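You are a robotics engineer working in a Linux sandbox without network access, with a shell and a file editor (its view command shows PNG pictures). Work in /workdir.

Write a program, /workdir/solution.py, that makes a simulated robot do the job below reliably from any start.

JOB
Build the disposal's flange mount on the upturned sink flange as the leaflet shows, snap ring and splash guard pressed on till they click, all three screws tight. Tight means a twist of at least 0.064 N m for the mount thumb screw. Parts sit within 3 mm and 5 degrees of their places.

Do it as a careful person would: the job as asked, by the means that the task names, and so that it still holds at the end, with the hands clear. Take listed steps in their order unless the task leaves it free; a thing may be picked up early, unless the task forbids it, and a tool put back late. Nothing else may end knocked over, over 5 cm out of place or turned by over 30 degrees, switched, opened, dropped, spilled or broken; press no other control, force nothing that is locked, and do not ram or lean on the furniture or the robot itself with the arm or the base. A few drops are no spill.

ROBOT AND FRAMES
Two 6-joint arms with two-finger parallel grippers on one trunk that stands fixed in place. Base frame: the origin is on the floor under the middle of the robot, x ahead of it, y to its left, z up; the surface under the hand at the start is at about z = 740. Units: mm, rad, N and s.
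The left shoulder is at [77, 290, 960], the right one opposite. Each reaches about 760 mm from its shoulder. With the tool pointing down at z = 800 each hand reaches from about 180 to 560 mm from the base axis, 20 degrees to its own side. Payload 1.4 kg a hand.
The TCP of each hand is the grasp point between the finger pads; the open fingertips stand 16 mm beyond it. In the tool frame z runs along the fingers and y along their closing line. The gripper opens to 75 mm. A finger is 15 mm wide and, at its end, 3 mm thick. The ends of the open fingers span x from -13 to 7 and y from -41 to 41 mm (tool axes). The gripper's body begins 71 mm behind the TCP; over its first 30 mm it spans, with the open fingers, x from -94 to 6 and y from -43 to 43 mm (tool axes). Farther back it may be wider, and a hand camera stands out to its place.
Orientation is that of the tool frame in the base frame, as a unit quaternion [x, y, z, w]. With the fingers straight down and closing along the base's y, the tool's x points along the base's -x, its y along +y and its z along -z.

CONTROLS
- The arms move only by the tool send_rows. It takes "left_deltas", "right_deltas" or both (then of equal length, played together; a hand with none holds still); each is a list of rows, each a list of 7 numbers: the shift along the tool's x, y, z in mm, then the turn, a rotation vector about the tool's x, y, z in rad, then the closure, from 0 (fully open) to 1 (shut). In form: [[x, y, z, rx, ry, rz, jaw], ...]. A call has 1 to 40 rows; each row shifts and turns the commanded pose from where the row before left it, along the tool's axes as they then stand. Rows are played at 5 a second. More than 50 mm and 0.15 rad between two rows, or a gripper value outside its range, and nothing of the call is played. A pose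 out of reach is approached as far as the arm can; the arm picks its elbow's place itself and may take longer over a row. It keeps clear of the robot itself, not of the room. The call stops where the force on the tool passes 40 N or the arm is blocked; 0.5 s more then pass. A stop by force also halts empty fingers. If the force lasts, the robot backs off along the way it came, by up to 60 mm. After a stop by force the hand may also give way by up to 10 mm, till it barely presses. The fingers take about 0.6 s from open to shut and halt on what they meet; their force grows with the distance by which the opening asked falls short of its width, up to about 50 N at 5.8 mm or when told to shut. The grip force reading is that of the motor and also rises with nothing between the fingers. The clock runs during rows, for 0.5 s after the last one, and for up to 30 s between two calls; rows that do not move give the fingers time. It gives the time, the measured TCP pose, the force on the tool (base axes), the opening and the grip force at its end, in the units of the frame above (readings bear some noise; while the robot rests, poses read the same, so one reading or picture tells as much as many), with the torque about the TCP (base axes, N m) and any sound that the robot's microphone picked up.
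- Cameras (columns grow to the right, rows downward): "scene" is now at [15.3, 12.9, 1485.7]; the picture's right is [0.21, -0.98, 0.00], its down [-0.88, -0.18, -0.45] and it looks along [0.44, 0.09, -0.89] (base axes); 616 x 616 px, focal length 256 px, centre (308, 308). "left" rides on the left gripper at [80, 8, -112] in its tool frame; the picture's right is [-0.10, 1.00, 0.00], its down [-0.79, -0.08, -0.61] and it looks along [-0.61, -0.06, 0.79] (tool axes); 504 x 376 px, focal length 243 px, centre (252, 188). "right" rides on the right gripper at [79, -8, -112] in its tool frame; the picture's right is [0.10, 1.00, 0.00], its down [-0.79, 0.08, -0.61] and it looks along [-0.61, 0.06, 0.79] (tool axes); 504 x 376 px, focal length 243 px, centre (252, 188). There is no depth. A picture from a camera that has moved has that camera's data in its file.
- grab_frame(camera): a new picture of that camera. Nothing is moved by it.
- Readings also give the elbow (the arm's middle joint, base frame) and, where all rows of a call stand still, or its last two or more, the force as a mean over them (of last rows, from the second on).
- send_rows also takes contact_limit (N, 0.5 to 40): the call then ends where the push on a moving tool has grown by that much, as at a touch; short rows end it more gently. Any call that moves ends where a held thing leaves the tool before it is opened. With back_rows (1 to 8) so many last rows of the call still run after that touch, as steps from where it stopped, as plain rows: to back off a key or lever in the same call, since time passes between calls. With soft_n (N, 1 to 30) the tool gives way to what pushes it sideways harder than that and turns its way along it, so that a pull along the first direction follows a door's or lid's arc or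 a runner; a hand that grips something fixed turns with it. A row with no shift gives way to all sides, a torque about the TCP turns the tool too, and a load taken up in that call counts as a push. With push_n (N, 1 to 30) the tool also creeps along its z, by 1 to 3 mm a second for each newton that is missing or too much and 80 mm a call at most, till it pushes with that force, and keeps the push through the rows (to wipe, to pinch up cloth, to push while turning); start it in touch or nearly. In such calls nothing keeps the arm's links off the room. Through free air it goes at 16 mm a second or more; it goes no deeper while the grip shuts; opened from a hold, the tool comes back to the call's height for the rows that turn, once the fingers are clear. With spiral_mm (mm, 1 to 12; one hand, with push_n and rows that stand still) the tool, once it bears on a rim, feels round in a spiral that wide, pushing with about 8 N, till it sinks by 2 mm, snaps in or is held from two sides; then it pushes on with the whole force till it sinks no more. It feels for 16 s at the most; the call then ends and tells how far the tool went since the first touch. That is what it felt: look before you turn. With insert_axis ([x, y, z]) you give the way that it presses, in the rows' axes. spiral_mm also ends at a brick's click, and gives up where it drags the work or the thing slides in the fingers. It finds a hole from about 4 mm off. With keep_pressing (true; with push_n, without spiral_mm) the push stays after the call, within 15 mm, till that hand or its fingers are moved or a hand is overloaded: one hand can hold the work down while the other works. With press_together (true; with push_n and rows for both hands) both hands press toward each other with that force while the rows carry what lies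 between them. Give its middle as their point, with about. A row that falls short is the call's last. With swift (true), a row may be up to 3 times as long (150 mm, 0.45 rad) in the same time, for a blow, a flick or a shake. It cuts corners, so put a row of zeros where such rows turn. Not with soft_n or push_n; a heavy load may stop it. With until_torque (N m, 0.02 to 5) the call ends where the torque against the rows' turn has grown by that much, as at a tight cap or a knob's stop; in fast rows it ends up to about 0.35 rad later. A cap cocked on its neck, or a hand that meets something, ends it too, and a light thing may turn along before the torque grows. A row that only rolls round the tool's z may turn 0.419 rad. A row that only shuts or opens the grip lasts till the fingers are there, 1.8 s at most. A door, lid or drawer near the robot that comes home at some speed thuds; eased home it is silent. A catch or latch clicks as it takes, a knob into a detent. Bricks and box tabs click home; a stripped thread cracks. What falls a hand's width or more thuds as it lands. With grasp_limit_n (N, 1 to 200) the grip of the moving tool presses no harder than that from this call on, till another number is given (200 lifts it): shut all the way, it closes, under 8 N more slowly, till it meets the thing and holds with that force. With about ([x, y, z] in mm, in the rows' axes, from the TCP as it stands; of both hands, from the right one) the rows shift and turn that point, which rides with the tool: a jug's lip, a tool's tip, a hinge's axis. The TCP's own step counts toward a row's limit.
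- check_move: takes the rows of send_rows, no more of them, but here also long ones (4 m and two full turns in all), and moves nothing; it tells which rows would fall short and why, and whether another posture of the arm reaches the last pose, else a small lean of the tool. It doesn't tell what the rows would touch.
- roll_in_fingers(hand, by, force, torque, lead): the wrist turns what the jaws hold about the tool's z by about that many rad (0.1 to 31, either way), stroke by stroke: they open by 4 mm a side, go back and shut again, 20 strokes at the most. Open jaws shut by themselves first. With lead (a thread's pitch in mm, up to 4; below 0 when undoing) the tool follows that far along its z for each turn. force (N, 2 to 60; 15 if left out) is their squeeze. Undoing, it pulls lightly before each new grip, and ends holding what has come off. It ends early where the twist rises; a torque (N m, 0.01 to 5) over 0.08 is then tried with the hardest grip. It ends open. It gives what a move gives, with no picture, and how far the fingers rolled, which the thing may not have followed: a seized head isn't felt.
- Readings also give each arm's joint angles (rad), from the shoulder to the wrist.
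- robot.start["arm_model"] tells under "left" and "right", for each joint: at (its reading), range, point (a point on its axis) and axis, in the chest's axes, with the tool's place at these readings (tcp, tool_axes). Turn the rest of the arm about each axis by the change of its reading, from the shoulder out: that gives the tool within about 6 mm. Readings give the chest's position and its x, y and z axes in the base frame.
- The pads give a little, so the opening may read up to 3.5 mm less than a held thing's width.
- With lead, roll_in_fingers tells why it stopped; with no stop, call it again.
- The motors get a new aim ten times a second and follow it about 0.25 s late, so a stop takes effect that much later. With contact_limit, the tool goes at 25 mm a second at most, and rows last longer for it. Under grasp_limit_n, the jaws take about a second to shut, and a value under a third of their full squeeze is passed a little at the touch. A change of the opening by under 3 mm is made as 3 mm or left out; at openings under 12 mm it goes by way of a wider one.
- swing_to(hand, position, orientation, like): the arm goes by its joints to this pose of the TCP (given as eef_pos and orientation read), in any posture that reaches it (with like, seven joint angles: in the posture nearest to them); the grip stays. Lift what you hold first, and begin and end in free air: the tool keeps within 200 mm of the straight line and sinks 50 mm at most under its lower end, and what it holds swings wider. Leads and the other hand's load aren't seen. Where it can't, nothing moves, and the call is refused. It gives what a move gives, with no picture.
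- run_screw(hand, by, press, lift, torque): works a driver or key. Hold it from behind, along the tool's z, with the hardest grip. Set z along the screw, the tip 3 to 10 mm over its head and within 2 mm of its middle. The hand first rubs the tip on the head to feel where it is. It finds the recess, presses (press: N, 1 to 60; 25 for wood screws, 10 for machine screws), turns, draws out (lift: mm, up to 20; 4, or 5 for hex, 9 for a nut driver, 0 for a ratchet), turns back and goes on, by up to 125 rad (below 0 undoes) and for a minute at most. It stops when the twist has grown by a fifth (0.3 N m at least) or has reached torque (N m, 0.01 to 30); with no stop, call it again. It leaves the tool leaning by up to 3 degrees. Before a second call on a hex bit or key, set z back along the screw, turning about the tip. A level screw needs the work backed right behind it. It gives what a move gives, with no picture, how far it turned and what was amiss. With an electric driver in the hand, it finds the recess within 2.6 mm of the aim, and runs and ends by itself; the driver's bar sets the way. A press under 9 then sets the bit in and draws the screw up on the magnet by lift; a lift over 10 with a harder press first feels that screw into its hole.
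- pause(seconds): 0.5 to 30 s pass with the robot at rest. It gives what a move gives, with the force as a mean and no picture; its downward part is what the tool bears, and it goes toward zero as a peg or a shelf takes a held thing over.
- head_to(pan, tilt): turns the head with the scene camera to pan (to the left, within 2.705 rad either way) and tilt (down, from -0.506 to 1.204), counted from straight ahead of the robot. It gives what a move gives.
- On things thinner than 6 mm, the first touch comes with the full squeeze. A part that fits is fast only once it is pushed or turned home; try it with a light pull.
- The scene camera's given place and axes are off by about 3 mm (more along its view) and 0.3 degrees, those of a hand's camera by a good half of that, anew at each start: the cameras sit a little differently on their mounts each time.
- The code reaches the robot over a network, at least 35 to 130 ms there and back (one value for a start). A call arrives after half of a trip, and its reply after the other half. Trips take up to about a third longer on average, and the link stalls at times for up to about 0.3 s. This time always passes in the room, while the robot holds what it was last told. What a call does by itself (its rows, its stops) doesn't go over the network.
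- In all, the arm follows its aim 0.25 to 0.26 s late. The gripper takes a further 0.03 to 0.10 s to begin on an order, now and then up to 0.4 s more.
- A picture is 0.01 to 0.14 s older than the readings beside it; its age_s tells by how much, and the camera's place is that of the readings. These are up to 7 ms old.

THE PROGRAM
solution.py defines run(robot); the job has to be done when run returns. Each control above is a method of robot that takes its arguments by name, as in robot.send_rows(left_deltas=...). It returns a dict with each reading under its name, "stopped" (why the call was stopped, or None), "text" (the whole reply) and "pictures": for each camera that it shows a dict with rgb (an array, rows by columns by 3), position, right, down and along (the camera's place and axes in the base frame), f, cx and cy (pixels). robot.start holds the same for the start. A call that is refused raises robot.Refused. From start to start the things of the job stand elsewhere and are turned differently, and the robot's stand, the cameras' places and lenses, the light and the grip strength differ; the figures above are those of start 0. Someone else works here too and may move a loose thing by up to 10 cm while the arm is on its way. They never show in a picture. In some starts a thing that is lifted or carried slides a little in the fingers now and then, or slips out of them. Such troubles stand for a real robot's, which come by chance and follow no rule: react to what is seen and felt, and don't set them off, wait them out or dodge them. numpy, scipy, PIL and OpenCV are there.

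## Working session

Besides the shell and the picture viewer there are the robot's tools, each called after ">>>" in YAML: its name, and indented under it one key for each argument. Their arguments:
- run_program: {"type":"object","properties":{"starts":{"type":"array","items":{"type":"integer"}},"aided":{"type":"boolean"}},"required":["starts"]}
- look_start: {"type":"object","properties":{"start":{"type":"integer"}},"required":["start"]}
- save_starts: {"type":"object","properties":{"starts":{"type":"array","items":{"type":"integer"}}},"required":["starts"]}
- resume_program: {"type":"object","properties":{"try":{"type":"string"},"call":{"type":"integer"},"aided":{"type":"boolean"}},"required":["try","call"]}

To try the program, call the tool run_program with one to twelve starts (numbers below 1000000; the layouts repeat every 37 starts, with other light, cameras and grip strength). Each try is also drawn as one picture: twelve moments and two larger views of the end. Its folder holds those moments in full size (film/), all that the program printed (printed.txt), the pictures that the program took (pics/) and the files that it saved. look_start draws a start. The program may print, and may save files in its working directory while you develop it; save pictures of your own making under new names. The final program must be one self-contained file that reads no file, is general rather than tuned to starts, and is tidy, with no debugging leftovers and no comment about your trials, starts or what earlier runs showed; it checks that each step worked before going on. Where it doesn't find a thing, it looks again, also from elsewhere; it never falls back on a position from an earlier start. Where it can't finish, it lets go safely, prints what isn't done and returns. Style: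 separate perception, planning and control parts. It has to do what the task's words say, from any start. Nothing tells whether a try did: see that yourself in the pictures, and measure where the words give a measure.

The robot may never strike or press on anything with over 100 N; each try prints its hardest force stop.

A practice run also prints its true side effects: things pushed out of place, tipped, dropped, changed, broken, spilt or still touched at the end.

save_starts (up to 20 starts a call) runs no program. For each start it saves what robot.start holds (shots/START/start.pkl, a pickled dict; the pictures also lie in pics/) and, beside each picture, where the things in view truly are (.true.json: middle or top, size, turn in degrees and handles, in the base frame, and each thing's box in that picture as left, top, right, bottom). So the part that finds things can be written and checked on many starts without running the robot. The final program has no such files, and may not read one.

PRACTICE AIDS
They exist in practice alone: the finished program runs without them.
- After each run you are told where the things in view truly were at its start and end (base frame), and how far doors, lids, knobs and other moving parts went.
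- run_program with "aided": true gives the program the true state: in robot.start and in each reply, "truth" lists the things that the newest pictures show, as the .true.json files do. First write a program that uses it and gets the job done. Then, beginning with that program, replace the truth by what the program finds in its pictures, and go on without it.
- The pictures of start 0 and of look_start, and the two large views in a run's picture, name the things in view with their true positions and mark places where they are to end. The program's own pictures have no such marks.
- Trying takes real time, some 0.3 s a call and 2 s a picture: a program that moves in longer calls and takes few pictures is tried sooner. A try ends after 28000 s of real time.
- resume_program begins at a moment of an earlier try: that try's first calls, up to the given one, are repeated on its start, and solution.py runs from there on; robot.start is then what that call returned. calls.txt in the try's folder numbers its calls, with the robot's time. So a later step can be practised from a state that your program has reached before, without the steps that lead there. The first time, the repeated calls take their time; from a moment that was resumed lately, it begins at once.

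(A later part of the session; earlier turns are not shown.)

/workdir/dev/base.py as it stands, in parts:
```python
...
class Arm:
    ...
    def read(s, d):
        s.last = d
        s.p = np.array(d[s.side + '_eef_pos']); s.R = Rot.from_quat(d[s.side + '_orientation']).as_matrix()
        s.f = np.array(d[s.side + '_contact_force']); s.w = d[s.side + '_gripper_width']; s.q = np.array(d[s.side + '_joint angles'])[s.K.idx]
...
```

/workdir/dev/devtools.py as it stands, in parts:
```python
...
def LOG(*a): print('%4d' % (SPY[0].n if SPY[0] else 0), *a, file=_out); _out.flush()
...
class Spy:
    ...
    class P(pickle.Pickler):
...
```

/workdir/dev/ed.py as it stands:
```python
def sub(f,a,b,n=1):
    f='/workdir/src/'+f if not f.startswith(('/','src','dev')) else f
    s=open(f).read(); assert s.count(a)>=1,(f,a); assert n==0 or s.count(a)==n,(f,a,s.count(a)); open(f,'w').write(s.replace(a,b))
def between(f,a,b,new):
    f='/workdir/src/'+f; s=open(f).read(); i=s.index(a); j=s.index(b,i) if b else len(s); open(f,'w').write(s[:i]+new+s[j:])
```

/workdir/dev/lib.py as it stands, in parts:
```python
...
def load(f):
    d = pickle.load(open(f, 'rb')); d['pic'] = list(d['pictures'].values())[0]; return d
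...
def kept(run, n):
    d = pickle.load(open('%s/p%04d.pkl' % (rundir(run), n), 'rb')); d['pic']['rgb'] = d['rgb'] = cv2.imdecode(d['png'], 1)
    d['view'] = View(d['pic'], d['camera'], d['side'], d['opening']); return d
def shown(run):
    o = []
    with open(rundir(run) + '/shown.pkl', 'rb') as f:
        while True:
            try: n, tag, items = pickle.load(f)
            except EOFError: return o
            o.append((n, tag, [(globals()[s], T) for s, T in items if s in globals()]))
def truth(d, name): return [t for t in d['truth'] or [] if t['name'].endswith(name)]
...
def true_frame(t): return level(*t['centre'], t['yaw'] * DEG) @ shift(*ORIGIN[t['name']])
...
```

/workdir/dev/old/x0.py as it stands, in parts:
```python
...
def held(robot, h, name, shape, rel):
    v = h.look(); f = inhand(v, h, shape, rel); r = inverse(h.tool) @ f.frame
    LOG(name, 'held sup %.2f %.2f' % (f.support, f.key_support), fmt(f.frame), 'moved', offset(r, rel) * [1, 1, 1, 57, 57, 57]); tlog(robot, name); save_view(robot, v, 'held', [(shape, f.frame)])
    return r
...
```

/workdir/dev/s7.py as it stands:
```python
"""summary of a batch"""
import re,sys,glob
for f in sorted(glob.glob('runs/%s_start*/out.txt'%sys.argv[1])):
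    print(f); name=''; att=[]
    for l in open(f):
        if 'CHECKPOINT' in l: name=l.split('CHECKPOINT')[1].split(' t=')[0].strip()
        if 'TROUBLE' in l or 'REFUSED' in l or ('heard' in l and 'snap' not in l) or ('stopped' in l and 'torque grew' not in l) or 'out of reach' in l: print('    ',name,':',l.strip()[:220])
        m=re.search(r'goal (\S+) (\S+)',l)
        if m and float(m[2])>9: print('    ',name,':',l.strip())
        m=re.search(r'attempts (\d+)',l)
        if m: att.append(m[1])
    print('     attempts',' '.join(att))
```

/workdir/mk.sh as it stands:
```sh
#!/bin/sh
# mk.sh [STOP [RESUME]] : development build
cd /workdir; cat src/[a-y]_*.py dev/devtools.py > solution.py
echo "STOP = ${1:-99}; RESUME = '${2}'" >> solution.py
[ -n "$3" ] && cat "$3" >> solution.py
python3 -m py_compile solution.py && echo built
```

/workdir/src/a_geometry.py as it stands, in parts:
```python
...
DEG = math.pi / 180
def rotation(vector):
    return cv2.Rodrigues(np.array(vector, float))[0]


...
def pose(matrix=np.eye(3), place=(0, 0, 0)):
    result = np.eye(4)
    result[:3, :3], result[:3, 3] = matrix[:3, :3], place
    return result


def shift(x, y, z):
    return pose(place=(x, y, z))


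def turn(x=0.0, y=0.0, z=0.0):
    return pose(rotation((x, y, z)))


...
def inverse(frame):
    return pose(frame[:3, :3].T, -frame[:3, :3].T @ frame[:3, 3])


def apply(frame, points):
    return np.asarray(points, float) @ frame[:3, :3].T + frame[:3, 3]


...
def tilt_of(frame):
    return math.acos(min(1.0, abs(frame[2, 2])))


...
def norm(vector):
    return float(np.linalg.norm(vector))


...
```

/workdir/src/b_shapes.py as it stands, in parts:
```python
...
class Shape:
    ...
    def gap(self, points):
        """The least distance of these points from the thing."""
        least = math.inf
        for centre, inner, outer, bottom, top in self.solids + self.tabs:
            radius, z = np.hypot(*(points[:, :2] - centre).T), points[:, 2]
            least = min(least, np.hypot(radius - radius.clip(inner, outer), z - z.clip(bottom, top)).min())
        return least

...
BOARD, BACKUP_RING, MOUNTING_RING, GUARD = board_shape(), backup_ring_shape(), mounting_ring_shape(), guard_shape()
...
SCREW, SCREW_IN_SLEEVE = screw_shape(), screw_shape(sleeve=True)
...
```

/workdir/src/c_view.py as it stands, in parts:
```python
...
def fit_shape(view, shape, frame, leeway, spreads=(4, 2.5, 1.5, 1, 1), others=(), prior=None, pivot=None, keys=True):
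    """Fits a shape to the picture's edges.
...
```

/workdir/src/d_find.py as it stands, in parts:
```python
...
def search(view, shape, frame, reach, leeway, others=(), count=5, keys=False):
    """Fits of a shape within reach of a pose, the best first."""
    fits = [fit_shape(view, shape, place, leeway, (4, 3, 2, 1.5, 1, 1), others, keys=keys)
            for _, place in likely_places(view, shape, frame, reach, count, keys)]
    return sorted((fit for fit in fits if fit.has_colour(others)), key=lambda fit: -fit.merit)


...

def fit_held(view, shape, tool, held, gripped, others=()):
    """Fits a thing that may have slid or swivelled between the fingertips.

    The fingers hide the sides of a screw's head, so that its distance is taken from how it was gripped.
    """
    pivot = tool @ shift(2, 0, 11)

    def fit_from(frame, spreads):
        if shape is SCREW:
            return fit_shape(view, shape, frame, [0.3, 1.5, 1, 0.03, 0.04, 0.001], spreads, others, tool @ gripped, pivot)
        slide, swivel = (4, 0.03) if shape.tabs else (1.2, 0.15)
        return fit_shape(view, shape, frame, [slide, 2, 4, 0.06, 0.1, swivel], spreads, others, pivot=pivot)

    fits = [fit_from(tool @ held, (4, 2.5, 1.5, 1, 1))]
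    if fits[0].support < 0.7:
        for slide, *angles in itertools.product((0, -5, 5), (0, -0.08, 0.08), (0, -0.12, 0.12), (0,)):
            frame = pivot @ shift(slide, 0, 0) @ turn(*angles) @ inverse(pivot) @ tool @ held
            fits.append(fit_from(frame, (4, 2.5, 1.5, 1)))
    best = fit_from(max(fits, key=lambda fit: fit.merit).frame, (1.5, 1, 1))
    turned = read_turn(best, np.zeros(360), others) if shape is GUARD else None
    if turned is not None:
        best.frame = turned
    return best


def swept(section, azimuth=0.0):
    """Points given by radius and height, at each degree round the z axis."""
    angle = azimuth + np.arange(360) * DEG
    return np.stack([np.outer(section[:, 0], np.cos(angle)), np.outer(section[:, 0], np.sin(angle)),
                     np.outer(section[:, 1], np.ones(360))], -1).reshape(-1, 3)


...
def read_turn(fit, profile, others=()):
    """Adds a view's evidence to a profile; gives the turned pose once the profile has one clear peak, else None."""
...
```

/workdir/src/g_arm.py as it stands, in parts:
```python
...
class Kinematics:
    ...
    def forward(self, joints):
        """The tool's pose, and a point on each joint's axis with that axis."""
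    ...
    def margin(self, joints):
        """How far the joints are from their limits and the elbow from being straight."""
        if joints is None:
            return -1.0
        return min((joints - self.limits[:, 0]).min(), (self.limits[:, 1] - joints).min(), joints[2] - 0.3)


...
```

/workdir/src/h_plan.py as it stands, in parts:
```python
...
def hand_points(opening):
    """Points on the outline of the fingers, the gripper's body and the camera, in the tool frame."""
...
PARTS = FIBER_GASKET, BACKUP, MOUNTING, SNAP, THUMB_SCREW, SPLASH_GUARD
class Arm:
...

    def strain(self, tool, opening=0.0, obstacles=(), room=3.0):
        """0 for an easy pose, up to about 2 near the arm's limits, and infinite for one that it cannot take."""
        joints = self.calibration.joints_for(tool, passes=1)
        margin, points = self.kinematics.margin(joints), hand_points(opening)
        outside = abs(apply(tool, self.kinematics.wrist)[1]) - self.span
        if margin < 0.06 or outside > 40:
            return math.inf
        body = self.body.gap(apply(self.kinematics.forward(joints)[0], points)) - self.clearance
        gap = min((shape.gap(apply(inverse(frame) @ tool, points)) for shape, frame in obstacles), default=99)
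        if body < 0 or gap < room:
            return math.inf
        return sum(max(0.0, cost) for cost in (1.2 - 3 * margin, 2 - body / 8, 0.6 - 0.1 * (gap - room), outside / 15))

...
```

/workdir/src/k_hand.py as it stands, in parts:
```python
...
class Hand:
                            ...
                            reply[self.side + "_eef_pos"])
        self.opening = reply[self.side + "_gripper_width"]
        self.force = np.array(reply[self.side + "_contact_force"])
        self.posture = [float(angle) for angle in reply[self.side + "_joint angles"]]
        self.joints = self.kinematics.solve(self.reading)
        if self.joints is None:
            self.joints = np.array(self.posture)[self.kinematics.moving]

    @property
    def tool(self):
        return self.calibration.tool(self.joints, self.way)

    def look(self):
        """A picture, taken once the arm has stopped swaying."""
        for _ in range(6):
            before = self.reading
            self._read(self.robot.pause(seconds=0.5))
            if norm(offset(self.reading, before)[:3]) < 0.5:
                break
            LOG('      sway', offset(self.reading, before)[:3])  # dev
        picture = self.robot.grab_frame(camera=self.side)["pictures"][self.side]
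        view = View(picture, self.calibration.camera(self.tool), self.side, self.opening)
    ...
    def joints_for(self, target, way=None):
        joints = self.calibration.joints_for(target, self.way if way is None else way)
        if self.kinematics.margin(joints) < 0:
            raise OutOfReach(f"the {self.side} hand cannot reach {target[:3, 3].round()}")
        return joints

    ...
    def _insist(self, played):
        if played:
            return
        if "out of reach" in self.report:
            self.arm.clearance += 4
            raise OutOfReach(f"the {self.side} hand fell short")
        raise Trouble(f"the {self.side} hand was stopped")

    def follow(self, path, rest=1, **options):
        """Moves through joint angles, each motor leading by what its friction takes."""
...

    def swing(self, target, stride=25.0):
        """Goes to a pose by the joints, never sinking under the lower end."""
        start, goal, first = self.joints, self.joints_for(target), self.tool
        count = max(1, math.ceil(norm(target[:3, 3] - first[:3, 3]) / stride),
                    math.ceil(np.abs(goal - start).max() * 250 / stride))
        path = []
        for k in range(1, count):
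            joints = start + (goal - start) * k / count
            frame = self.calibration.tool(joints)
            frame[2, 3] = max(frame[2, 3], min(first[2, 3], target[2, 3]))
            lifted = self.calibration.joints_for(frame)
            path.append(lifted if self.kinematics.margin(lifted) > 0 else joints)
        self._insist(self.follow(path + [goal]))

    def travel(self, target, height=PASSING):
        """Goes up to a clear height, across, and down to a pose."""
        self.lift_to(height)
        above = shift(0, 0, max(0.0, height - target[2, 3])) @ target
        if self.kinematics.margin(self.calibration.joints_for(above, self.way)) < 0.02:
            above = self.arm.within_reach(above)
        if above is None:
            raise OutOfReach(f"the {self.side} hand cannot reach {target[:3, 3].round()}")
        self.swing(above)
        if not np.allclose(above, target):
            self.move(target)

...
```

```bash
cd /workdir; cat > dev/t14.py <<'E'
"""held fits against the truth"""
exec(open('/workdir/dev/lib.py').read())
import re
cases=[]
for run in sorted(sum((glob.glob('runs/%s_start*'%r) for r in ('044','046')),[])):
    run=run.split('/')[1]; S=shown(run); held={n:i[0] for n,t,i in S if t=='held'}; boards={n:i[0][1] for n,t,i in S if t in('board','track')}
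    k=0
    for l in open('runs/%s/out.txt'%run):
        if 'gripped' in l: k+=1; op=float(l.split()[-1])
        m=re.search(r'(\d+) +held (.*) open (\S+) sup (\S+) slid \[(.*?)\]',l)
        if not m: continue
        n=int(m[1]); shape,frame=held[n]
        if n not in boards or shape is SCREW: continue
        d=kept(run,n); t=truth(d,m[2]); f=truth(d,'flange')
        if not t or not f: continue
        v=np.array(m[5].split(),float); h=inverse(d['tool'])@frame; g=pose(rotation(-v[3:]/57)@h[:3,:3],h[:3,3]-v[:3])
        true=inverse(true_frame(f[0]))@true_frame(t[0])
        cases.append(dict(run=run,k=k,n=n,name=m[2],edge=op>10,held=h,gripped=g,board=boards[n],true=true,tilt=t[0]['tilt']))
pickle.dump(cases,open('dev/held.pkl','wb')); print(len(cases))
E
python3 dev/t14.py; cat > dev/t15.py <<'E'
exec(open('/workdir/dev/lib.py').read())
cases=pickle.load(open('dev/held.pkl','rb')); P={p.name:p for p in PARTS}; res={}
def variants(c,d):
    shape=P[c['name']].shape; tool=d['tool']; pivot=tool@shift(2,0,11); yield tool@c['held']
    for s,a in ((2,.06),(1,.03),(.5,.03),(.5,.015),(.25,.03),(.25,.008)):
        lee=[s,s,s,a,a,0.03 if shape.tabs else .15]
        yield fit_shape(d['view'],shape,tool@c['held'],lee,(2,1.5,1,1),[(BOARD,c['board'])],prior=tool@c['gripped'],pivot=pivot).frame
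seen={}
for c in cases:
    key=(c['run'],c['k']); seen[key]=seen.get(key,0)+1
    if seen[key]>3: continue
    d=kept(c['run'],c['n']); row=[]
    for F in variants(c,d):
        rel=inverse(c['board'])@F; e=(rel-c['true'])[:3,3]; e=rel[:3,:3].T@e
        row.append([norm(e[:2]),abs(tilt_of(rel)/DEG-c['tilt']),e[2]])
    cam=apply(inverse(c['held']),(80,0,11)); kind='' if not c['edge'] else 'in' if norm(cam[:2])<60 else 'out'
    res.setdefault(c['name']+' '+kind,[]).append(row)
for k,v in sorted(res.items()):
    v=np.array(v); print('%-20s %3d'%(k,len(v)),'xy',np.sqrt((v[...,0]**2).mean(0)),'max',v[...,0].max(0).round(1),'tilt',np.sqrt((v[...,1]**2).mean(0)).round(1))
E
python3 dev/t15.py
```

```text
432
backup ring           63 xy [0.83 0.77 0.73 0.67 0.67 0.7  0.71] max [3.1 2.4 2.2 1.8 1.7 2.1 2. ] tilt [0.4 0.4 0.4 0.5 0.5 0.6 0.5]
fiber gasket          54 xy [0.83 0.8  0.77 0.73 0.73 0.77 0.74] max [1.8 1.8 1.7 1.4 1.3 1.6 1.5] tilt [0.5 0.5 0.5 0.5 0.5 0.5 0.5]
fiber gasket in        9 xy [3.32 2.58 1.62 1.31 1.32 1.3  1.32] max [4.4 3.9 3.1 2.1 2.1 2.3 2.3] tilt [2.6 1.9 0.8 0.5 0.5 0.5 0.6]
fiber gasket out       3 xy [0.98 1.05 1.2  1.33 1.29 1.54 1.44] max [1.3 1.3 1.5 1.5 1.5 1.8 1.7] tilt [0.7 0.6 0.5 0.3 0.4 0.7 0.5]
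mounting ring         63 xy [1.23 1.19 1.08 1.02 1.01 1.05 1.03] max [2.9 2.8 2.7 2.5 2.5 2.2 2.3] tilt [0.4 0.4 0.3 0.4 0.4 0.4 0.4]
snap ring             39 xy [1.22 1.23 1.24 1.18 1.18 1.21 1.16] max [2.5 2.5 2.8 2.4 2.4 2.5 2.4] tilt [1.2 0.8 0.6 0.6 0.5 0.6 0.5]
snap ring in           9 xy [0.54 0.54 0.54 0.54 0.54 0.55 0.52] max [1.2 1.2 1.1 1.2 1.1 1.1 1.1] tilt [0.5 0.5 0.5 0.6 0.6 0.6 0.7]
snap ring out         12 xy [1.8  1.78 1.81 1.83 1.85 1.85 1.88] max [2.4 2.4 2.4 2.4 2.4 2.4 2.5] tilt [0.6 0.6 0.7 0.7 0.6 0.6 0.6]
splash guard          60 xy [0.89 0.86 0.89 1.08 1.1  1.52 1.43] max [2.7 2.6 2.8 3.  3.1 3.9 3.8] tilt [0.5 0.5 0.4 0.4 0.5 0.7 0.7]
```

```bash
cd /workdir; python3 - <<'E'
exec(open('dev/ed.py').read())
between('k_hand.py','    def swing(self','    def travel(self','''    def swing(self, target, stride=25.0):
        """Goes to a pose by the joints, never sinking under the lower end, and bowing out round the robot's body."""
        start, goal, first = self.joints, self.joints_for(target), self.tool
        count = max(1, math.ceil(norm(target[:3, 3] - first[:3, 3]) / stride),
                    math.ceil(np.abs(goal - start).max() * 250 / stride))
        outline = np.vstack([hand_points(self.opening), *([self.load.outline] if self.load else [])])
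        room = min(22, self.arm.body_gap(start, outline), self.arm.body_gap(goal, outline)) - 2

        def waypoint(share, bow):
            joints = start + (goal - start) * share
            frame = shift(bow * math.sin(math.pi * share), 0, 0) @ self.calibration.tool(joints)
            frame[2, 3] = max(frame[2, 3], min(first[2, 3], target[2, 3]))
            moved = self.calibration.joints_for(frame)
            return moved if self.kinematics.margin(moved) > 0 else joints

        for bow in range(0, 101, 20):
            path = [waypoint(k / count, bow) for k in range(1, count)]
            if all(self.arm.body_gap(joints, outline) > room for joints in path):
                break
        if bow: LOG('      bow', bow)  # dev
        self._insist(self.follow(path + [goal]))

''')
sub('h_plan.py','''    def strain(self, tool,''','''    def body_gap(self, joints, points):
        """How near points that ride with the tool come to the robot's body."""
        return self.body.gap(apply(self.kinematics.forward(joints)[0], points))

    def strain(self, tool,''')
sub('h_plan.py','self.body.gap(apply(self.kinematics.forward(joints)[0], points)) - self.clearance','self.body_gap(joints, points) - self.clearance')
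sub('m_job.py','''    @property
    def carrying_height''','''    @property
    def outline(self):
        return apply(self.held, self.part.shape.rows[::4, :3])

    @property
    def carrying_height''')
between('d_find.py','def fit_held','def swept','''def fit_held(view, shape, tool, held, gripped, others=()):
    """Fits a thing that may have slid or swivelled between the fingertips.

    What the picture leaves open, such as the distance of a screw whose head the fingers hide, is taken from
    how it was gripped.
    """
    pivot, swivel = tool @ shift(2, 0, 11), 0.03 if shape.tabs else 0.15
    firm = [0.3, 1.5, 1, 0.03, 0.04, 0.001] if shape is SCREW else [0.8, 0.8, 0.8, 0.03, 0.03, swivel]

    def fit_from(frame, spreads, loose=shape is not SCREW):
        if loose:
            return fit_shape(view, shape, frame, [4, 2, 4, 0.06, 0.1, swivel], spreads, others, pivot=pivot)
        return fit_shape(view, shape, frame, firm, spreads, others, tool @ gripped, pivot)

    fits = [fit_from(tool @ held, (4, 2.5, 1.5, 1, 1))]
    if fits[0].support < 0.7:
        for slide, *angles in itertools.product((0, -5, 5), (0, -0.08, 0.08), (0, -0.12, 0.12), (0,)):
            frame = pivot @ shift(slide, 0, 0) @ turn(*angles) @ inverse(pivot) @ tool @ held
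            fits.append(fit_from(frame, (4, 2.5, 1.5, 1)))
    free = max(fits, key=lambda fit: fit.merit)
    best = fit_from(free.frame, (2, 1.5, 1, 1), loose=False)
    if best.support < free.support - 0.15:
        LOG('      free fit taken %.2f %.2f' % (best.support, free.support))  # dev
        best = free
    turned = read_turn(best, np.zeros(360), others) if shape is GUARD else None
    if turned is not None:
        best.frame = turned
    return best


''')
E
./mk.sh
```

```text
built
```

>>> run_program:
  starts: [16,17,19,21,22,23,24,25,26,27,28,29]
  aided: true

```text
start 16: the program ran to its end; ended at 1465 s after 903 calls; force stops 0; side effects: none; picture: runs/047_start16/film.png
truly, at the start (base frame, mm): upturned sink flange middle [340.0, -23.0, 777.0], turned -170.0 degrees; fiber gasket middle [291.0, 198.0, 760.0], turned 67.0 degrees; backup ring middle [492.0, 268.0, 750.0], turned -85.0 degrees; mounting ring middle [464.0, -269.0, 752.0], turned -87.0 degrees; snap ring middle [220.0, -261.0, 759.0], turned 26.0 degrees; mount thumb screw middle [257.0, -394.0, 773.0], turned -87.0 degrees; mount thumb screw middle [306.0, -391.0, 773.0], turned -87.0 degrees; mount thumb screw middle [356.0, -389.0, 773.0], turned -87.0 degrees; splash guard middle [421.0, -384.0, 754.0], turned -87.0 degrees; mounting ring tray middle [378.0, -313.0, 751.0], turned -87.0 degrees; backup ring tray middle [417.0, 261.0, 746.0], turned -85.0 degrees; flange mount leaflet middle [726.0, -265.0, 873.0], turned -94.0 degrees
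truly, at the end (base frame, mm): upturned sink flange middle [340.0, -23.0, 777.0], turned -170.0 degrees; fiber gasket middle [332.0, -25.0, 782.0], turned -169.0 degrees; backup ring middle [340.0, -24.0, 783.0], turned 138.0 degrees; mounting ring middle [346.0, -19.0, 788.0], turned -51.0 degrees; snap ring middle [339.0, -23.0, 804.0], turned -172.0 degrees; mount thumb screw middle [385.0, 13.0, 807.0], turned -12.0 degrees; mount thumb screw middle [349.0, -80.0, 807.0], turned -43.0 degrees; mount thumb screw middle [287.0, -3.0, 807.0], turned 106.0 degrees; splash guard middle [340.0, -23.0, 817.0], turned 145.0 degrees; mounting ring tray middle [378.0, -313.0, 751.0], turned -87.0 degrees; backup ring tray middle [417.0, 261.0, 746.0], turned -85.0 degrees

start 17: the program ran to its end; ended at 1584 s after 1026 calls; force stops 0; side effects: none; picture: runs/047_start17/film.png
truly, at the start (base frame, mm): upturned sink flange middle [432.0, 2.0, 777.0], turned -84.0 degrees; fiber gasket middle [298.0, 297.0, 760.0], turned 144.0 degrees; backup ring middle [485.0, 312.0, 750.0], turned -16.0 degrees; mounting ring middle [511.0, -235.0, 752.0], turned -85.0 degrees; snap ring middle [333.0, -190.0, 759.0], turned 174.0 degrees; mount thumb screw middle [308.0, -367.0, 773.0], turned -85.0 degrees; mount thumb screw middle [358.0, -363.0, 773.0], turned -85.0 degrees; mount thumb screw middle [407.0, -359.0, 773.0], turned -85.0 degrees; splash guard middle [472.0, -352.0, 754.0], turned -85.0 degrees; mounting ring tray middle [426.0, -282.0, 751.0], turned -85.0 degrees; backup ring tray middle [411.0, 268.0, 746.0], turned -91.0 degrees
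truly, at the end (base frame, mm): upturned sink flange middle [389.0, -14.0, 777.0], turned -83.0 degrees; fiber gasket middle [391.0, -22.0, 782.0], turned -83.0 degrees; backup ring middle [389.0, -13.0, 783.0], turned -42.0 degrees; mounting ring middle [395.0, -13.0, 788.0], turned -83.0 degrees; snap ring middle [389.0, -15.0, 804.0], turned -84.0 degrees; mount thumb screw middle [354.0, 32.0, 807.0], turned -165.0 degrees; mount thumb screw middle [445.0, -7.0, 807.0], turned -2.0 degrees; mount thumb screw middle [366.0, -66.0, 807.0], turned -108.0 degrees; splash guard middle [389.0, -14.0, 817.0], turned 98.0 degrees; mounting ring tray middle [426.0, -282.0, 751.0], turned -85.0 degrees; backup ring tray middle [411.0, 268.0, 746.0], turned -91.0 degrees

start 19: the program ran to its end; ended at 1352 s after 862 calls; force stops 0; side effects: none; picture: runs/047_start19/film.png
truly, at the start (base frame, mm): upturned sink flange middle [473.0, -34.0, 777.0], turned 83.0 degrees; fiber gasket middle [408.0, 210.0, 760.0], turned 39.0 degrees; backup ring middle [586.0, 263.0, 750.0], turned -89.0 degrees; mounting ring middle [536.0, -263.0, 752.0], turned -178.0 degrees; snap ring middle [327.0, -255.0, 759.0], turned -84.0 degrees; mount thumb screw middle [342.0, -376.0, 773.0], turned -96.0 degrees; mount thumb screw middle [391.0, -381.0, 773.0], turned -96.0 degrees; mount thumb screw middle [441.0, -387.0, 773.0], turned -96.0 degrees; splash guard middle [506.0, -392.0, 754.0], turned -96.0 degrees; mounting ring tray middle [474.0, -315.0, 751.0], turned -96.0 degrees; backup ring tray middle [511.0, 262.0, 746.0], turned -89.0 degrees
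truly, at the end (base frame, mm): upturned sink flange middle [423.0, -57.0, 777.0], turned 78.0 degrees; fiber gasket middle [424.0, -49.0, 782.0], turned 78.0 degrees; backup ring middle [422.0, -57.0, 783.0], turned -147.0 degrees; mounting ring middle [416.0, -56.0, 788.0], turned 77.0 degrees; snap ring middle [423.0, -56.0, 804.0], turned 78.0 degrees; mount thumb screw middle [461.0, -16.0, 807.0], turned -5.0 degrees; mount thumb screw middle [367.0, -45.0, 807.0], turned 177.0 degrees; mount thumb screw middle [439.0, -112.0, 807.0], turned -32.0 degrees; splash guard middle [423.0, -57.0, 817.0], turned -57.0 degrees; mounting ring tray middle [474.0, -315.0, 751.0], turned -96.0 degrees; backup ring tray middle [511.0, 262.0, 746.0], turned -89.0 degrees

start 21: the program ran to its end; ended at 1460 s after 917 calls; force stops 0; side effects: none; picture: runs/047_start21/film.png
truly, at the start (base frame, mm): upturned sink flange middle [408.0, 28.0, 777.0], turned -163.0 degrees; fiber gasket middle [319.0, 379.0, 760.0], turned -141.0 degrees; backup ring middle [517.0, 299.0, 750.0], turned 0.0 degrees; mounting ring middle [488.0, -216.0, 752.0], turned -160.0 degrees; snap ring middle [305.0, -244.0, 757.0], turned 169.0 degrees; mount thumb screw middle [291.0, -355.0, 773.0], turned -88.0 degrees; mount thumb screw middle [341.0, -353.0, 773.0], turned -88.0 degrees; mount thumb screw middle [390.0, -351.0, 773.0], turned -88.0 degrees; splash guard middle [455.0, -347.0, 754.0], turned -88.0 degrees; mounting ring tray middle [413.0, -275.0, 751.0], turned -88.0 degrees; backup ring tray middle [455.0, 310.0, 746.0], turned -89.0 degrees
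truly, at the end (base frame, mm): upturned sink flange middle [408.0, 28.0, 777.0], turned -163.0 degrees; fiber gasket middle [400.0, 26.0, 782.0], turned -162.0 degrees; backup ring middle [409.0, 27.0, 783.0], turned -43.0 degrees; mounting ring middle [402.0, 28.0, 788.0], turned 78.0 degrees; snap ring middle [407.0, 27.0, 804.0], turned -162.0 degrees; mount thumb screw middle [446.0, 69.0, 807.0], turned -34.0 degrees; mount thumb screw middle [352.0, 39.0, 807.0], turned -141.0 degrees; mount thumb screw middle [425.0, -27.0, 807.0], turned 160.0 degrees; splash guard middle [408.0, 28.0, 817.0], turned 108.0 degrees; mounting ring tray middle [413.0, -275.0, 751.0], turned -88.0 degrees; backup ring tray middle [455.0, 310.0, 746.0], turned -89.0 degrees

start 22: the program ran to its end; ended at 808 s after 610 calls; force stops 0; side effects: none; picture: runs/047_start22/film.png
truly, at the start (base frame, mm): upturned sink flange middle [444.0, 77.0, 777.0], turned -6.0 degrees; fiber gasket middle [394.0, 312.0, 758.0], turned -46.0 degrees; backup ring middle [582.0, 371.0, 750.0], turned -76.0 degrees; mounting ring middle [543.0, -178.0, 752.0], turned -58.0 degrees; snap ring middle [349.0, -184.0, 759.0], turned 29.0 degrees; mount thumb screw middle [344.0, -306.0, 773.0], turned -93.0 degrees; mount thumb screw middle [394.0, -309.0, 773.0], turned -93.0 degrees; mount thumb screw middle [444.0, -312.0, 773.0], turned -93.0 degrees; splash guard middle [509.0, -314.0, 754.0], turned -93.0 degrees; mounting ring tray middle [473.0, -239.0, 751.0], turned -93.0 degrees
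truly, at the end (base frame, mm): upturned sink flange middle [405.0, 60.0, 777.0], turned -7.0 degrees; fiber gasket middle [413.0, 58.0, 782.0], turned -8.0 degrees; backup ring middle [405.0, 59.0, 783.0], turned -76.0 degrees; mounting ring middle [406.0, 66.0, 788.0], turned -6.0 degrees; snap ring middle [406.0, 60.0, 804.0], turned -7.0 degrees; mount thumb screw middle [337.0, 46.0, 793.0], turned 127.0 degrees; mount thumb screw middle [394.0, -309.0, 773.0], turned -93.0 degrees; mount thumb screw middle [444.0, -312.0, 773.0], turned -93.0 degrees; splash guard middle [509.0, -314.0, 754.0], turned -93.0 degrees; mounting ring tray middle [473.0, -239.0, 751.0], turned -93.0 degrees; backup ring tray middle [508.0, 348.0, 746.0], turned -90.0 degrees
Stopped: a thumb screw's head is not between the fingers. Not done: tighten screw 1; put in screw 2; tighten screw 2; put in screw 3; tighten screw 3; set the mounting ring straight; put on the splash guard; press the splash guard home

start 23: the program ran to its end; ended at 1671 s after 964 calls; force stops 0; side effects: none; picture: runs/047_start23/film.png
truly, at the start (base frame, mm): upturned sink flange middle [421.0, 88.0, 777.0], turned -78.0 degrees; fiber gasket middle [438.0, 358.0, 760.0], turned 102.0 degrees; backup ring middle [595.0, 334.0, 750.0], turned 4.0 degrees; mounting ring middle [571.0, -142.0, 752.0], turned -88.0 degrees; snap ring middle [340.0, -125.0, 759.0], turned 38.0 degrees; mount thumb screw middle [361.0, -263.0, 773.0], turned -88.0 degrees; mount thumb screw middle [411.0, -262.0, 773.0], turned -88.0 degrees; mount thumb screw middle [461.0, -260.0, 773.0], turned -88.0 degrees; splash guard middle [526.0, -256.0, 754.0], turned -88.0 degrees; mounting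 ring tray middle [484.0, -184.0, 751.0], turned -88.0 degrees; backup ring tray middle [501.0, 359.0, 746.0], turned -88.0 degrees
truly, at the end (base frame, mm): upturned sink flange middle [422.0, 88.0, 777.0], turned -78.0 degrees; fiber gasket middle [423.0, 80.0, 782.0], turned -77.0 degrees; backup ring middle [422.0, 89.0, 783.0], turned -53.0 degrees; mounting ring middle [418.0, 94.0, 788.0], turned 42.0 degrees; snap ring middle [422.0, 87.0, 804.0], turned -76.0 degrees; mount thumb screw middle [478.0, 101.0, 807.0], turned -61.0 degrees; mount thumb screw middle [404.0, 35.0, 807.0], turned -135.0 degrees; mount thumb screw middle [384.0, 132.0, 807.0], turned 136.0 degrees; splash guard middle [422.0, 88.0, 817.0], turned 12.0 degrees; backup ring tray middle [502.0, 359.0, 746.0], turned -89.0 degrees; mounting ring tray middle [484.0, -184.0, 751.0], turned -88.0 degrees

start 24: the program ran to its end; ended at 1591 s after 975 calls; force stops 0; side effects: none; picture: runs/047_start24/film.png
truly, at the start (base frame, mm): upturned sink flange middle [445.0, 88.0, 777.0], turned -92.0 degrees; fiber gasket middle [388.0, 319.0, 758.0], turned -144.0 degrees; backup ring middle [600.0, 371.0, 750.0], turned 177.0 degrees; mounting ring middle [600.0, -173.0, 752.0], turned -87.0 degrees; snap ring middle [457.0, -135.0, 759.0], turned -23.0 degrees; mount thumb screw middle [394.0, -300.0, 773.0], turned -87.0 degrees; mount thumb screw middle [443.0, -297.0, 773.0], turned -87.0 degrees; mount thumb screw middle [493.0, -294.0, 773.0], turned -87.0 degrees; splash guard middle [558.0, -289.0, 754.0], turned -87.0 degrees; mounting ring tray middle [514.0, -218.0, 751.0], turned -87.0 degrees; backup ring tray middle [520.0, 360.0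, 746.0], turned -97.0 degrees
truly, at the end (base frame, mm): upturned sink flange middle [446.0, 89.0, 777.0], turned -92.0 degrees; fiber gasket middle [446.0, 80.0, 782.0], turned -92.0 degrees; backup ring middle [445.0, 89.0, 783.0], turned 139.0 degrees; mounting ring middle [442.0, 94.0, 788.0], turned 27.0 degrees; snap ring middle [445.0, 88.0, 804.0], turned -94.0 degrees; mount thumb screw middle [502.0, 85.0, 807.0], turned 123.0 degrees; mount thumb screw middle [419.0, 138.0, 807.0], turned -115.0 degrees; mount thumb screw middle [414.0, 40.0, 807.0], turned 21.0 degrees; splash guard middle [446.0, 89.0, 817.0], turned -3.0 degrees; backup ring tray middle [520.0, 360.0, 746.0], turned -97.0 degrees; mounting ring tray middle [514.0, -218.0, 751.0], turned -87.0 degrees

start 25: the program ran to its end; ended at 1545 s after 938 calls; force stops 0; side effects: none; picture: runs/047_start25/film.png
truly, at the start (base frame, mm): upturned sink flange middle [402.0, 94.0, 777.0], turned 103.0 degrees; fiber gasket middle [321.0, 349.0, 760.0], turned 27.0 degrees; backup ring middle [503.0, 363.0, 750.0], turned -89.0 degrees; mounting ring middle [523.0, -200.0, 752.0], turned -97.0 degrees; snap ring middle [350.0, -146.0, 759.0], turned -1.0 degrees; mount thumb screw middle [296.0, -287.0, 773.0], turned -97.0 degrees; mount thumb screw middle [346.0, -293.0, 773.0], turned -97.0 degrees; mount thumb screw middle [396.0, -299.0, 773.0], turned -97.0 degrees; splash guard middle [460.0, -306.0, 754.0], turned -97.0 degrees; mounting ring tray middle [430.0, -228.0, 751.0], turned -97.0 degrees; backup ring tray middle [428.0, 361.0, 746.0], turned -89.0 degrees
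truly, at the end (base frame, mm): upturned sink flange middle [403.0, 94.0, 777.0], turned 103.0 degrees; fiber gasket middle [402.0, 102.0, 782.0], turned 104.0 degrees; backup ring middle [403.0, 95.0, 783.0], turned -109.0 degrees; mounting ring middle [396.0, 94.0, 788.0], turned 102.0 degrees; snap ring middle [403.0, 95.0, 804.0], turned 103.0 degrees; mount thumb screw middle [441.0, 53.0, 807.0], turned 155.0 degrees; mount thumb screw middle [420.0, 150.0, 807.0], turned -113.0 degrees; mount thumb screw middle [347.0, 83.0, 807.0], turned 8.0 degrees; splash guard middle [403.0, 94.0, 817.0], turned -166.0 degrees; backup ring tray middle [428.0, 361.0, 746.0], turned -89.0 degrees; mounting ring tray middle [430.0, -228.0, 751.0], turned -97.0 degrees

start 26: the program ran to its end; ended at 1605 s after 975 calls; force stops 0; side effects: none; picture: runs/047_start26/film.png
truly, at the start (base frame, mm): upturned sink flange middle [390.0, 103.0, 777.0], turned -95.0 degrees; fiber gasket middle [310.0, 367.0, 760.0], turned -94.0 degrees; backup ring middle [468.0, 364.0, 750.0], turned -94.0 degrees; mounting ring middle [463.0, -159.0, 752.0], turned -87.0 degrees; snap ring middle [228.0, -187.0, 759.0], turned -31.0 degrees; mount thumb screw middle [256.0, -286.0, 773.0], turned -87.0 degrees; mount thumb screw middle [306.0, -283.0, 773.0], turned -87.0 degrees; mount thumb screw middle [356.0, -280.0, 773.0], turned -87.0 degrees; splash guard middle [421.0, -274.0, 754.0], turned -87.0 degrees; mounting ring tray middle [377.0, -204.0, 751.0], turned -87.0 degrees; backup ring tray middle [394.0, 369.0, 746.0], turned -94.0 degrees; flange mount leaflet middle [720.0, -164.0, 873.0], turned -92.0 degrees
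truly, at the end (base frame, mm): upturned sink flange middle [390.0, 103.0, 777.0], turned -95.0 degrees; fiber gasket middle [389.0, 96.0, 782.0], turned -95.0 degrees; backup ring middle [391.0, 104.0, 783.0], turned 1.0 degrees; mounting ring middle [388.0, 110.0, 788.0], turned 26.0 degrees; snap ring middle [390.0, 103.0, 804.0], turned -96.0 degrees; mount thumb screw middle [448.0, 99.0, 807.0], turned 152.0 degrees; mount thumb screw middle [366.0, 155.0, 807.0], turned -102.0 degrees; mount thumb screw middle [359.0, 57.0, 807.0], turned 16.0 degrees; splash guard middle [390.0, 103.0, 817.0], turned 85.0 degrees; backup ring tray middle [394.0, 369.0, 746.0], turned -94.0 degrees; mounting ring tray middle [377.0, -204.0, 751.0], turned -87.0 degrees

start 27: the program ran to its end; ended at 1703 s after 1018 calls; force stops 0; side effects: none; picture: runs/047_start27/film.png
truly, at the start (base frame, mm): upturned sink flange middle [413.0, 91.0, 777.0], turned -86.0 degrees; fiber gasket middle [326.0, 456.0, 760.0], turned -66.0 degrees; backup ring middle [492.0, 358.0, 750.0], turned -94.0 degrees; mounting ring middle [457.0, -204.0, 752.0], turned -94.0 degrees; snap ring middle [275.0, -211.0, 756.0], turned 10.0 degrees; mount thumb screw middle [286.0, -307.0, 773.0], turned -94.0 degrees; mount thumb screw middle [336.0, -311.0, 773.0], turned -94.0 degrees; splash guard middle [401.0, -313.0, 754.0], turned -94.0 degrees; mounting ring tray middle [366.0, -238.0, 751.0], turned -94.0 degrees; backup ring tray middle [417.0, 363.0, 746.0], turned -94.0 degrees; flange mount leaflet middle [716.0, -146.0, 873.0], turned -87.0 degrees
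truly, at the end (base frame, mm): upturned sink flange middle [414.0, 91.0, 777.0], turned -86.0 degrees; fiber gasket middle [414.0, 83.0, 782.0], turned -85.0 degrees; backup ring middle [414.0, 91.0, 783.0], turned -144.0 degrees; mounting ring middle [411.0, 97.0, 788.0], turned 33.0 degrees; snap ring middle [414.0, 91.0, 804.0], turned -86.0 degrees; mount thumb screw middle [383.0, 139.0, 807.0], turned 44.0 degrees; mount thumb screw middle [471.0, 94.0, 807.0], turned 165.0 degrees; mount thumb screw middle [389.0, 40.0, 807.0], turned 74.0 degrees; splash guard middle [414.0, 91.0, 817.0], turned 93.0 degrees; mounting ring tray middle [366.0, -238.0, 751.0], turned -94.0 degrees; backup ring tray middle [417.0, 363.0, 746.0], turned -94.0 degrees

start 28: the program ran to its end; ended at 1790 s after 1109 calls; force stops 0; side effects: none; picture: runs/047_start28/film.png
truly, at the start (base frame, mm): upturned sink flange middle [465.0, 97.0, 777.0], turned -86.0 degrees; fiber gasket middle [351.0, 341.0, 760.0], turned -93.0 degrees; backup ring middle [563.0, 403.0, 750.0], turned 49.0 degrees; mounting ring middle [565.0, -155.0, 752.0], turned -92.0 degrees; snap ring middle [320.0, -114.0, 759.0], turned -159.0 degrees; mount thumb screw middle [347.0, -261.0, 773.0], turned -92.0 degrees; mount thumb screw middle [397.0, -263.0, 773.0], turned -92.0 degrees; mount thumb screw middle [447.0, -266.0, 773.0], turned -92.0 degrees; splash guard middle [512.0, -266.0, 754.0], turned -92.0 degrees; mounting ring tray middle [475.0, -192.0, 751.0], turned -92.0 degrees; backup ring tray middle [473.0, 361.0, 746.0], turned -93.0 degrees
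truly, at the end (base frame, mm): upturned sink flange middle [426.0, 68.0, 777.0], turned -88.0 degrees; fiber gasket middle [426.0, 60.0, 782.0], turned -88.0 degrees; backup ring middle [426.0, 68.0, 783.0], turned 12.0 degrees; mounting ring middle [423.0, 74.0, 788.0], turned 31.0 degrees; snap ring middle [425.0, 67.0, 804.0], turned -147.0 degrees; mount thumb screw middle [483.0, 69.0, 807.0], turned 155.0 degrees; mount thumb screw middle [399.0, 18.0, 807.0], turned 81.0 degrees; mount thumb screw middle [397.0, 117.0, 807.0], turned -14.0 degrees; splash guard middle [426.0, 68.0, 817.0], turned 48.0 degrees; backup ring tray middle [473.0, 361.0, 746.0], turned -93.0 degrees; mounting ring tray middle [475.0, -192.0, 751.0], turned -92.0 degrees

start 29: the program ran to its end; ended at 445 s after 306 calls; force stops 0; side effects: none; picture: runs/047_start29/film.png
truly, at the start (base frame, mm): upturned sink flange middle [317.0, 77.0, 777.0], turned 81.0 degrees; fiber gasket middle [294.0, 376.0, 760.0], turned 123.0 degrees; backup ring middle [464.0, 344.0, 750.0], turned -94.0 degrees; mounting ring middle [469.0, -166.0, 752.0], turned -91.0 degrees; snap ring middle [232.0, -185.0, 759.0], turned -97.0 degrees; mount thumb screw middle [254.0, -277.0, 773.0], turned -91.0 degrees; mount thumb screw middle [304.0, -278.0, 773.0], turned -91.0 degrees; mount thumb screw middle [354.0, -279.0, 773.0], turned -91.0 degrees; splash guard middle [419.0, -278.0, 754.0], turned -91.0 degrees; mounting ring tray middle [380.0, -205.0, 751.0], turned -91.0 degrees; backup ring tray middle [389.0, 349.0, 746.0], turned -94.0 degrees
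truly, at the end (base frame, mm): upturned sink flange middle [317.0, 77.0, 777.0], turned 81.0 degrees; fiber gasket middle [316.0, 68.0, 782.0], turned -99.0 degrees; backup ring middle [317.0, 76.0, 783.0], turned -103.0 degrees; mounting ring middle [325.0, 76.0, 788.0], turned -97.0 degrees; snap ring middle [232.0, -185.0, 759.0], turned -97.0 degrees; mount thumb screw middle [254.0, -277.0, 773.0], turned -91.0 degrees; mount thumb screw middle [304.0, -278.0, 773.0], turned -91.0 degrees; mount thumb screw middle [354.0, -279.0, 773.0], turned -91.0 degrees; splash guard middle [419.0, -278.0, 754.0], turned -91.0 degrees; backup ring tray middle [390.0, 349.0, 746.0], turned -94.0 degrees; mounting ring tray middle [380.0, -205.0, 751.0], turned -91.0 degrees
Stopped: the right hand was stopped. Not done: put on the snap ring; press the snap ring home; put in screw 1; tighten screw 1; put in screw 2; tighten screw 2; put in screw 3; tighten screw 3; set the mounting ring straight; put on the splash guard; press the splash guard home
```

```bash
cd /workdir; python3 dev/s7.py 047; grep -H "^ *[0-9]* label" runs/04[467]*/out.txt | cut -c6-; grep -H "free fit" runs/047*/out.txt | head -20
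```

```text
runs/047_start16/out.txt
     put in screw 3 : 623 TROUBLE the thumb screw is no longer where it was pick
     put in screw 3 : 649 TROUBLE the thumb screw is no longer where it was pick
     attempts 1 1 1 1 1 1 1 1
runs/047_start17/out.txt
     put on the mounting ring : 244    [t=314 send_rows {}] ['stopped in row 3 (right hand): the held thing left the tool; the commanded pose is now the measured one']
     put on the mounting ring : 245 TROUBLE the right hand was stopped move
     attempts 1 1 1 1 1 1 1 1
runs/047_start19/out.txt
     attempts 1 1 1 1 1 1 1 1
runs/047_start21/out.txt
     attempts 1 1 1 1 1 1 1 1
runs/047_start22/out.txt
     put on the backup ring : 178    [t=236 send_rows {}] ['stopped in row 6 (left hand): the held thing left the tool; the commanded pose is now the measured one']
     put on the backup ring : 179 TROUBLE the left hand was stopped move
     put on the backup ring : 193 TROUBLE the backup ring is no longer where it was pick
     put in screw 1 : 536 TROUBLE the thumb screw does not sit in its place mount_screw
     tighten screw 1 : 557 TROUBLE a thumb screw's head is not between the fingers tighten
     tighten screw 1 : 574 TROUBLE a thumb screw's head is not between the fingers tighten
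     tighten screw 1 : 589 TROUBLE a thumb screw's head is not between the fingers tighten
     tighten screw 1 : 606 TROUBLE a thumb screw's head is not between the fingers tighten
     attempts 1 1 1 1 2
runs/047_start23/out.txt
     attempts 1 1 1 1 1 1 1 1
runs/047_start24/out.txt
     attempts 1 1 1 1 1 1 1 1
runs/047_start25/out.txt
     put on the backup ring : 122 TROUBLE the backup ring is no longer where it was pick
     put on the snap ring : 259    [t=343 send_rows {}] ['stopped in row 2 (right hand): the held thing left the tool; the commanded pose is now the measured one']
     put on the snap ring : 260 TROUBLE the right hand was stopped move
     attempts 1 1 1 1 1 1 1 1
runs/047_start26/out.txt
     attempts 1 1 1 1 1 1 1 1
runs/047_start27/out.txt
     attempts 1 1 1 1 2 1 1 1
runs/047_start28/out.txt
     put on the backup ring : 159 TROUBLE the backup ring is no longer where it was pick
     put on the mounting ring : 249    [t=330 send_rows {}] ['stopped in row 2 (right hand): the held thing left the tool; the commanded pose is now the measured one']
     put on the mounting ring : 250 TROUBLE the right hand was stopped move
     put on the snap ring : 363 TROUBLE the right hand cannot reach [426.   9. 845.] settle
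     put on the snap ring : 365    goal 300.0 12.243861216184953
     attempts 1 1 1 1 2 1 1 1
runs/047_start29/out.txt
     put on the snap ring : 234 TROUBLE the snap ring is no longer where it was pick
     put on the snap ring : 259    [t=364 send_rows {}] ['the right forearm leant on something, up to 19 N', 'stopped in row 20 (right hand): the arm was blocked (forearm on something outside); the commanded pose is now the measured one']
     put on the snap ring : 260 TROUBLE the right hand was stopped swing
     put on the snap ring : 279 TROUBLE the snap ring is no longer where it was pick
     put on the snap ring : 303    [t=441 send_rows {}] ['the right forearm leant on something, up to 17 N', 'stopped in row 20 (right hand): the arm was blocked (forearm on something outside); the commanded pose is now the measured one']
     put on the snap ring : 304 TROUBLE the right hand was stopped swing
     attempts 1 1 1
044_start1/out.txt:  44 label [ 0.16  0.   -0.05 -0.11]
044_start13/out.txt:  58 label [-0.06  0.   -0.04  0.2 ]
044_start2/out.txt:  44 label [-0.13  0.   -0.05  0.18]
044_start3/out.txt:  44 label [-0.07  0.    0.1  -0.11]
044_start31/out.txt:  44 label [-0.11  0.   -0.05 -0.09]
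044_start4/out.txt:  44 label [-0.06  0.   -0.05 -0.1 ]
044_start6/out.txt:  44 label [-0.13  0.   -0.04  0.2 ]
044_start7/out.txt:  44 label [-0.07  0.   -0.05  0.19]
044_start8/out.txt:  44 label [ 0.19  0.   -0.05 -0.1 ]
044_start9/out.txt:  44 label [-0.06  0.   -0.05  0.13]
046_start1/out.txt:  66 label [ 0.16  0.   -0.05 -0.11]
046_start10/out.txt:  65 label [-0.15  0.   -0.05  0.27]
046_start11/out.txt:  65 label [-0.05  0.    0.11 -0.1 ]
046_start12/out.txt:  66 label [-0.06  0.   -0.05  0.19]
046_start13/out.txt:  69 label [-0.1   0.   -0.09  0.25]
046_start14/out.txt:  65 label [-0.12  0.   -0.05  0.2 ]
046_start15/out.txt:  66 label [-0.13  0.   -0.05 -0.09]
046_start16/out.txt:  66 label [-0.06  0.    0.11 -0.09]
046_start18/out.txt:  66 label [-0.06  0.   -0.05  0.17]
046_start20/out.txt:  65 label [ 0.08  0.   -0.05 -0.08]
046_start31/out.txt:  65 label [-0.11  0.   -0.05 -0.09]
046_start5/out.txt:  67 label [-0.07  0.   -0.09  0.19]
047_start16/out.txt:  65 label [-0.05  0.    0.11 -0.1 ]
047_start17/out.txt:  66 label [-0.05  0.   -0.05  0.19]
047_start19/out.txt:  67 label [-0.06  0.   -0.05 -0.1 ]
047_start21/out.txt:  65 label [-0.06  0.    0.1  -0.1 ]
047_start22/out.txt:  65 label [ 0.08  0.   -0.05 -0.09]
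047_start23/out.txt:  65 label [-0.11  0.   -0.05  0.18]
047_start24/out.txt:  64 label [-0.1   0.   -0.05  0.2 ]
047_start25/out.txt:  65 label [-0.13  0.   -0.06 -0.1 ]
047_start26/out.txt:  66 label [-0.06  0.   -0.05  0.18]
047_start27/out.txt:  65 label [-0.12  0.   -0.05  0.2 ]
047_start28/out.txt:  67 label [-0.12  0.   -0.05  0.17]
047_start29/out.txt:  65 label [-0.06  0.   -0.05  0.07]
runs/047_start24/out.txt: 276       free fit taken 0.62 0.80
runs/047_start28/out.txt: 362       free fit taken 0.39 0.55
runs/047_start29/out.txt:  89       free fit taken 0.50 0.74
runs/047_start29/out.txt: 105       free fit taken 0.61 0.76
runs/047_start29/out.txt: 113       free fit taken 0.57 0.78
```

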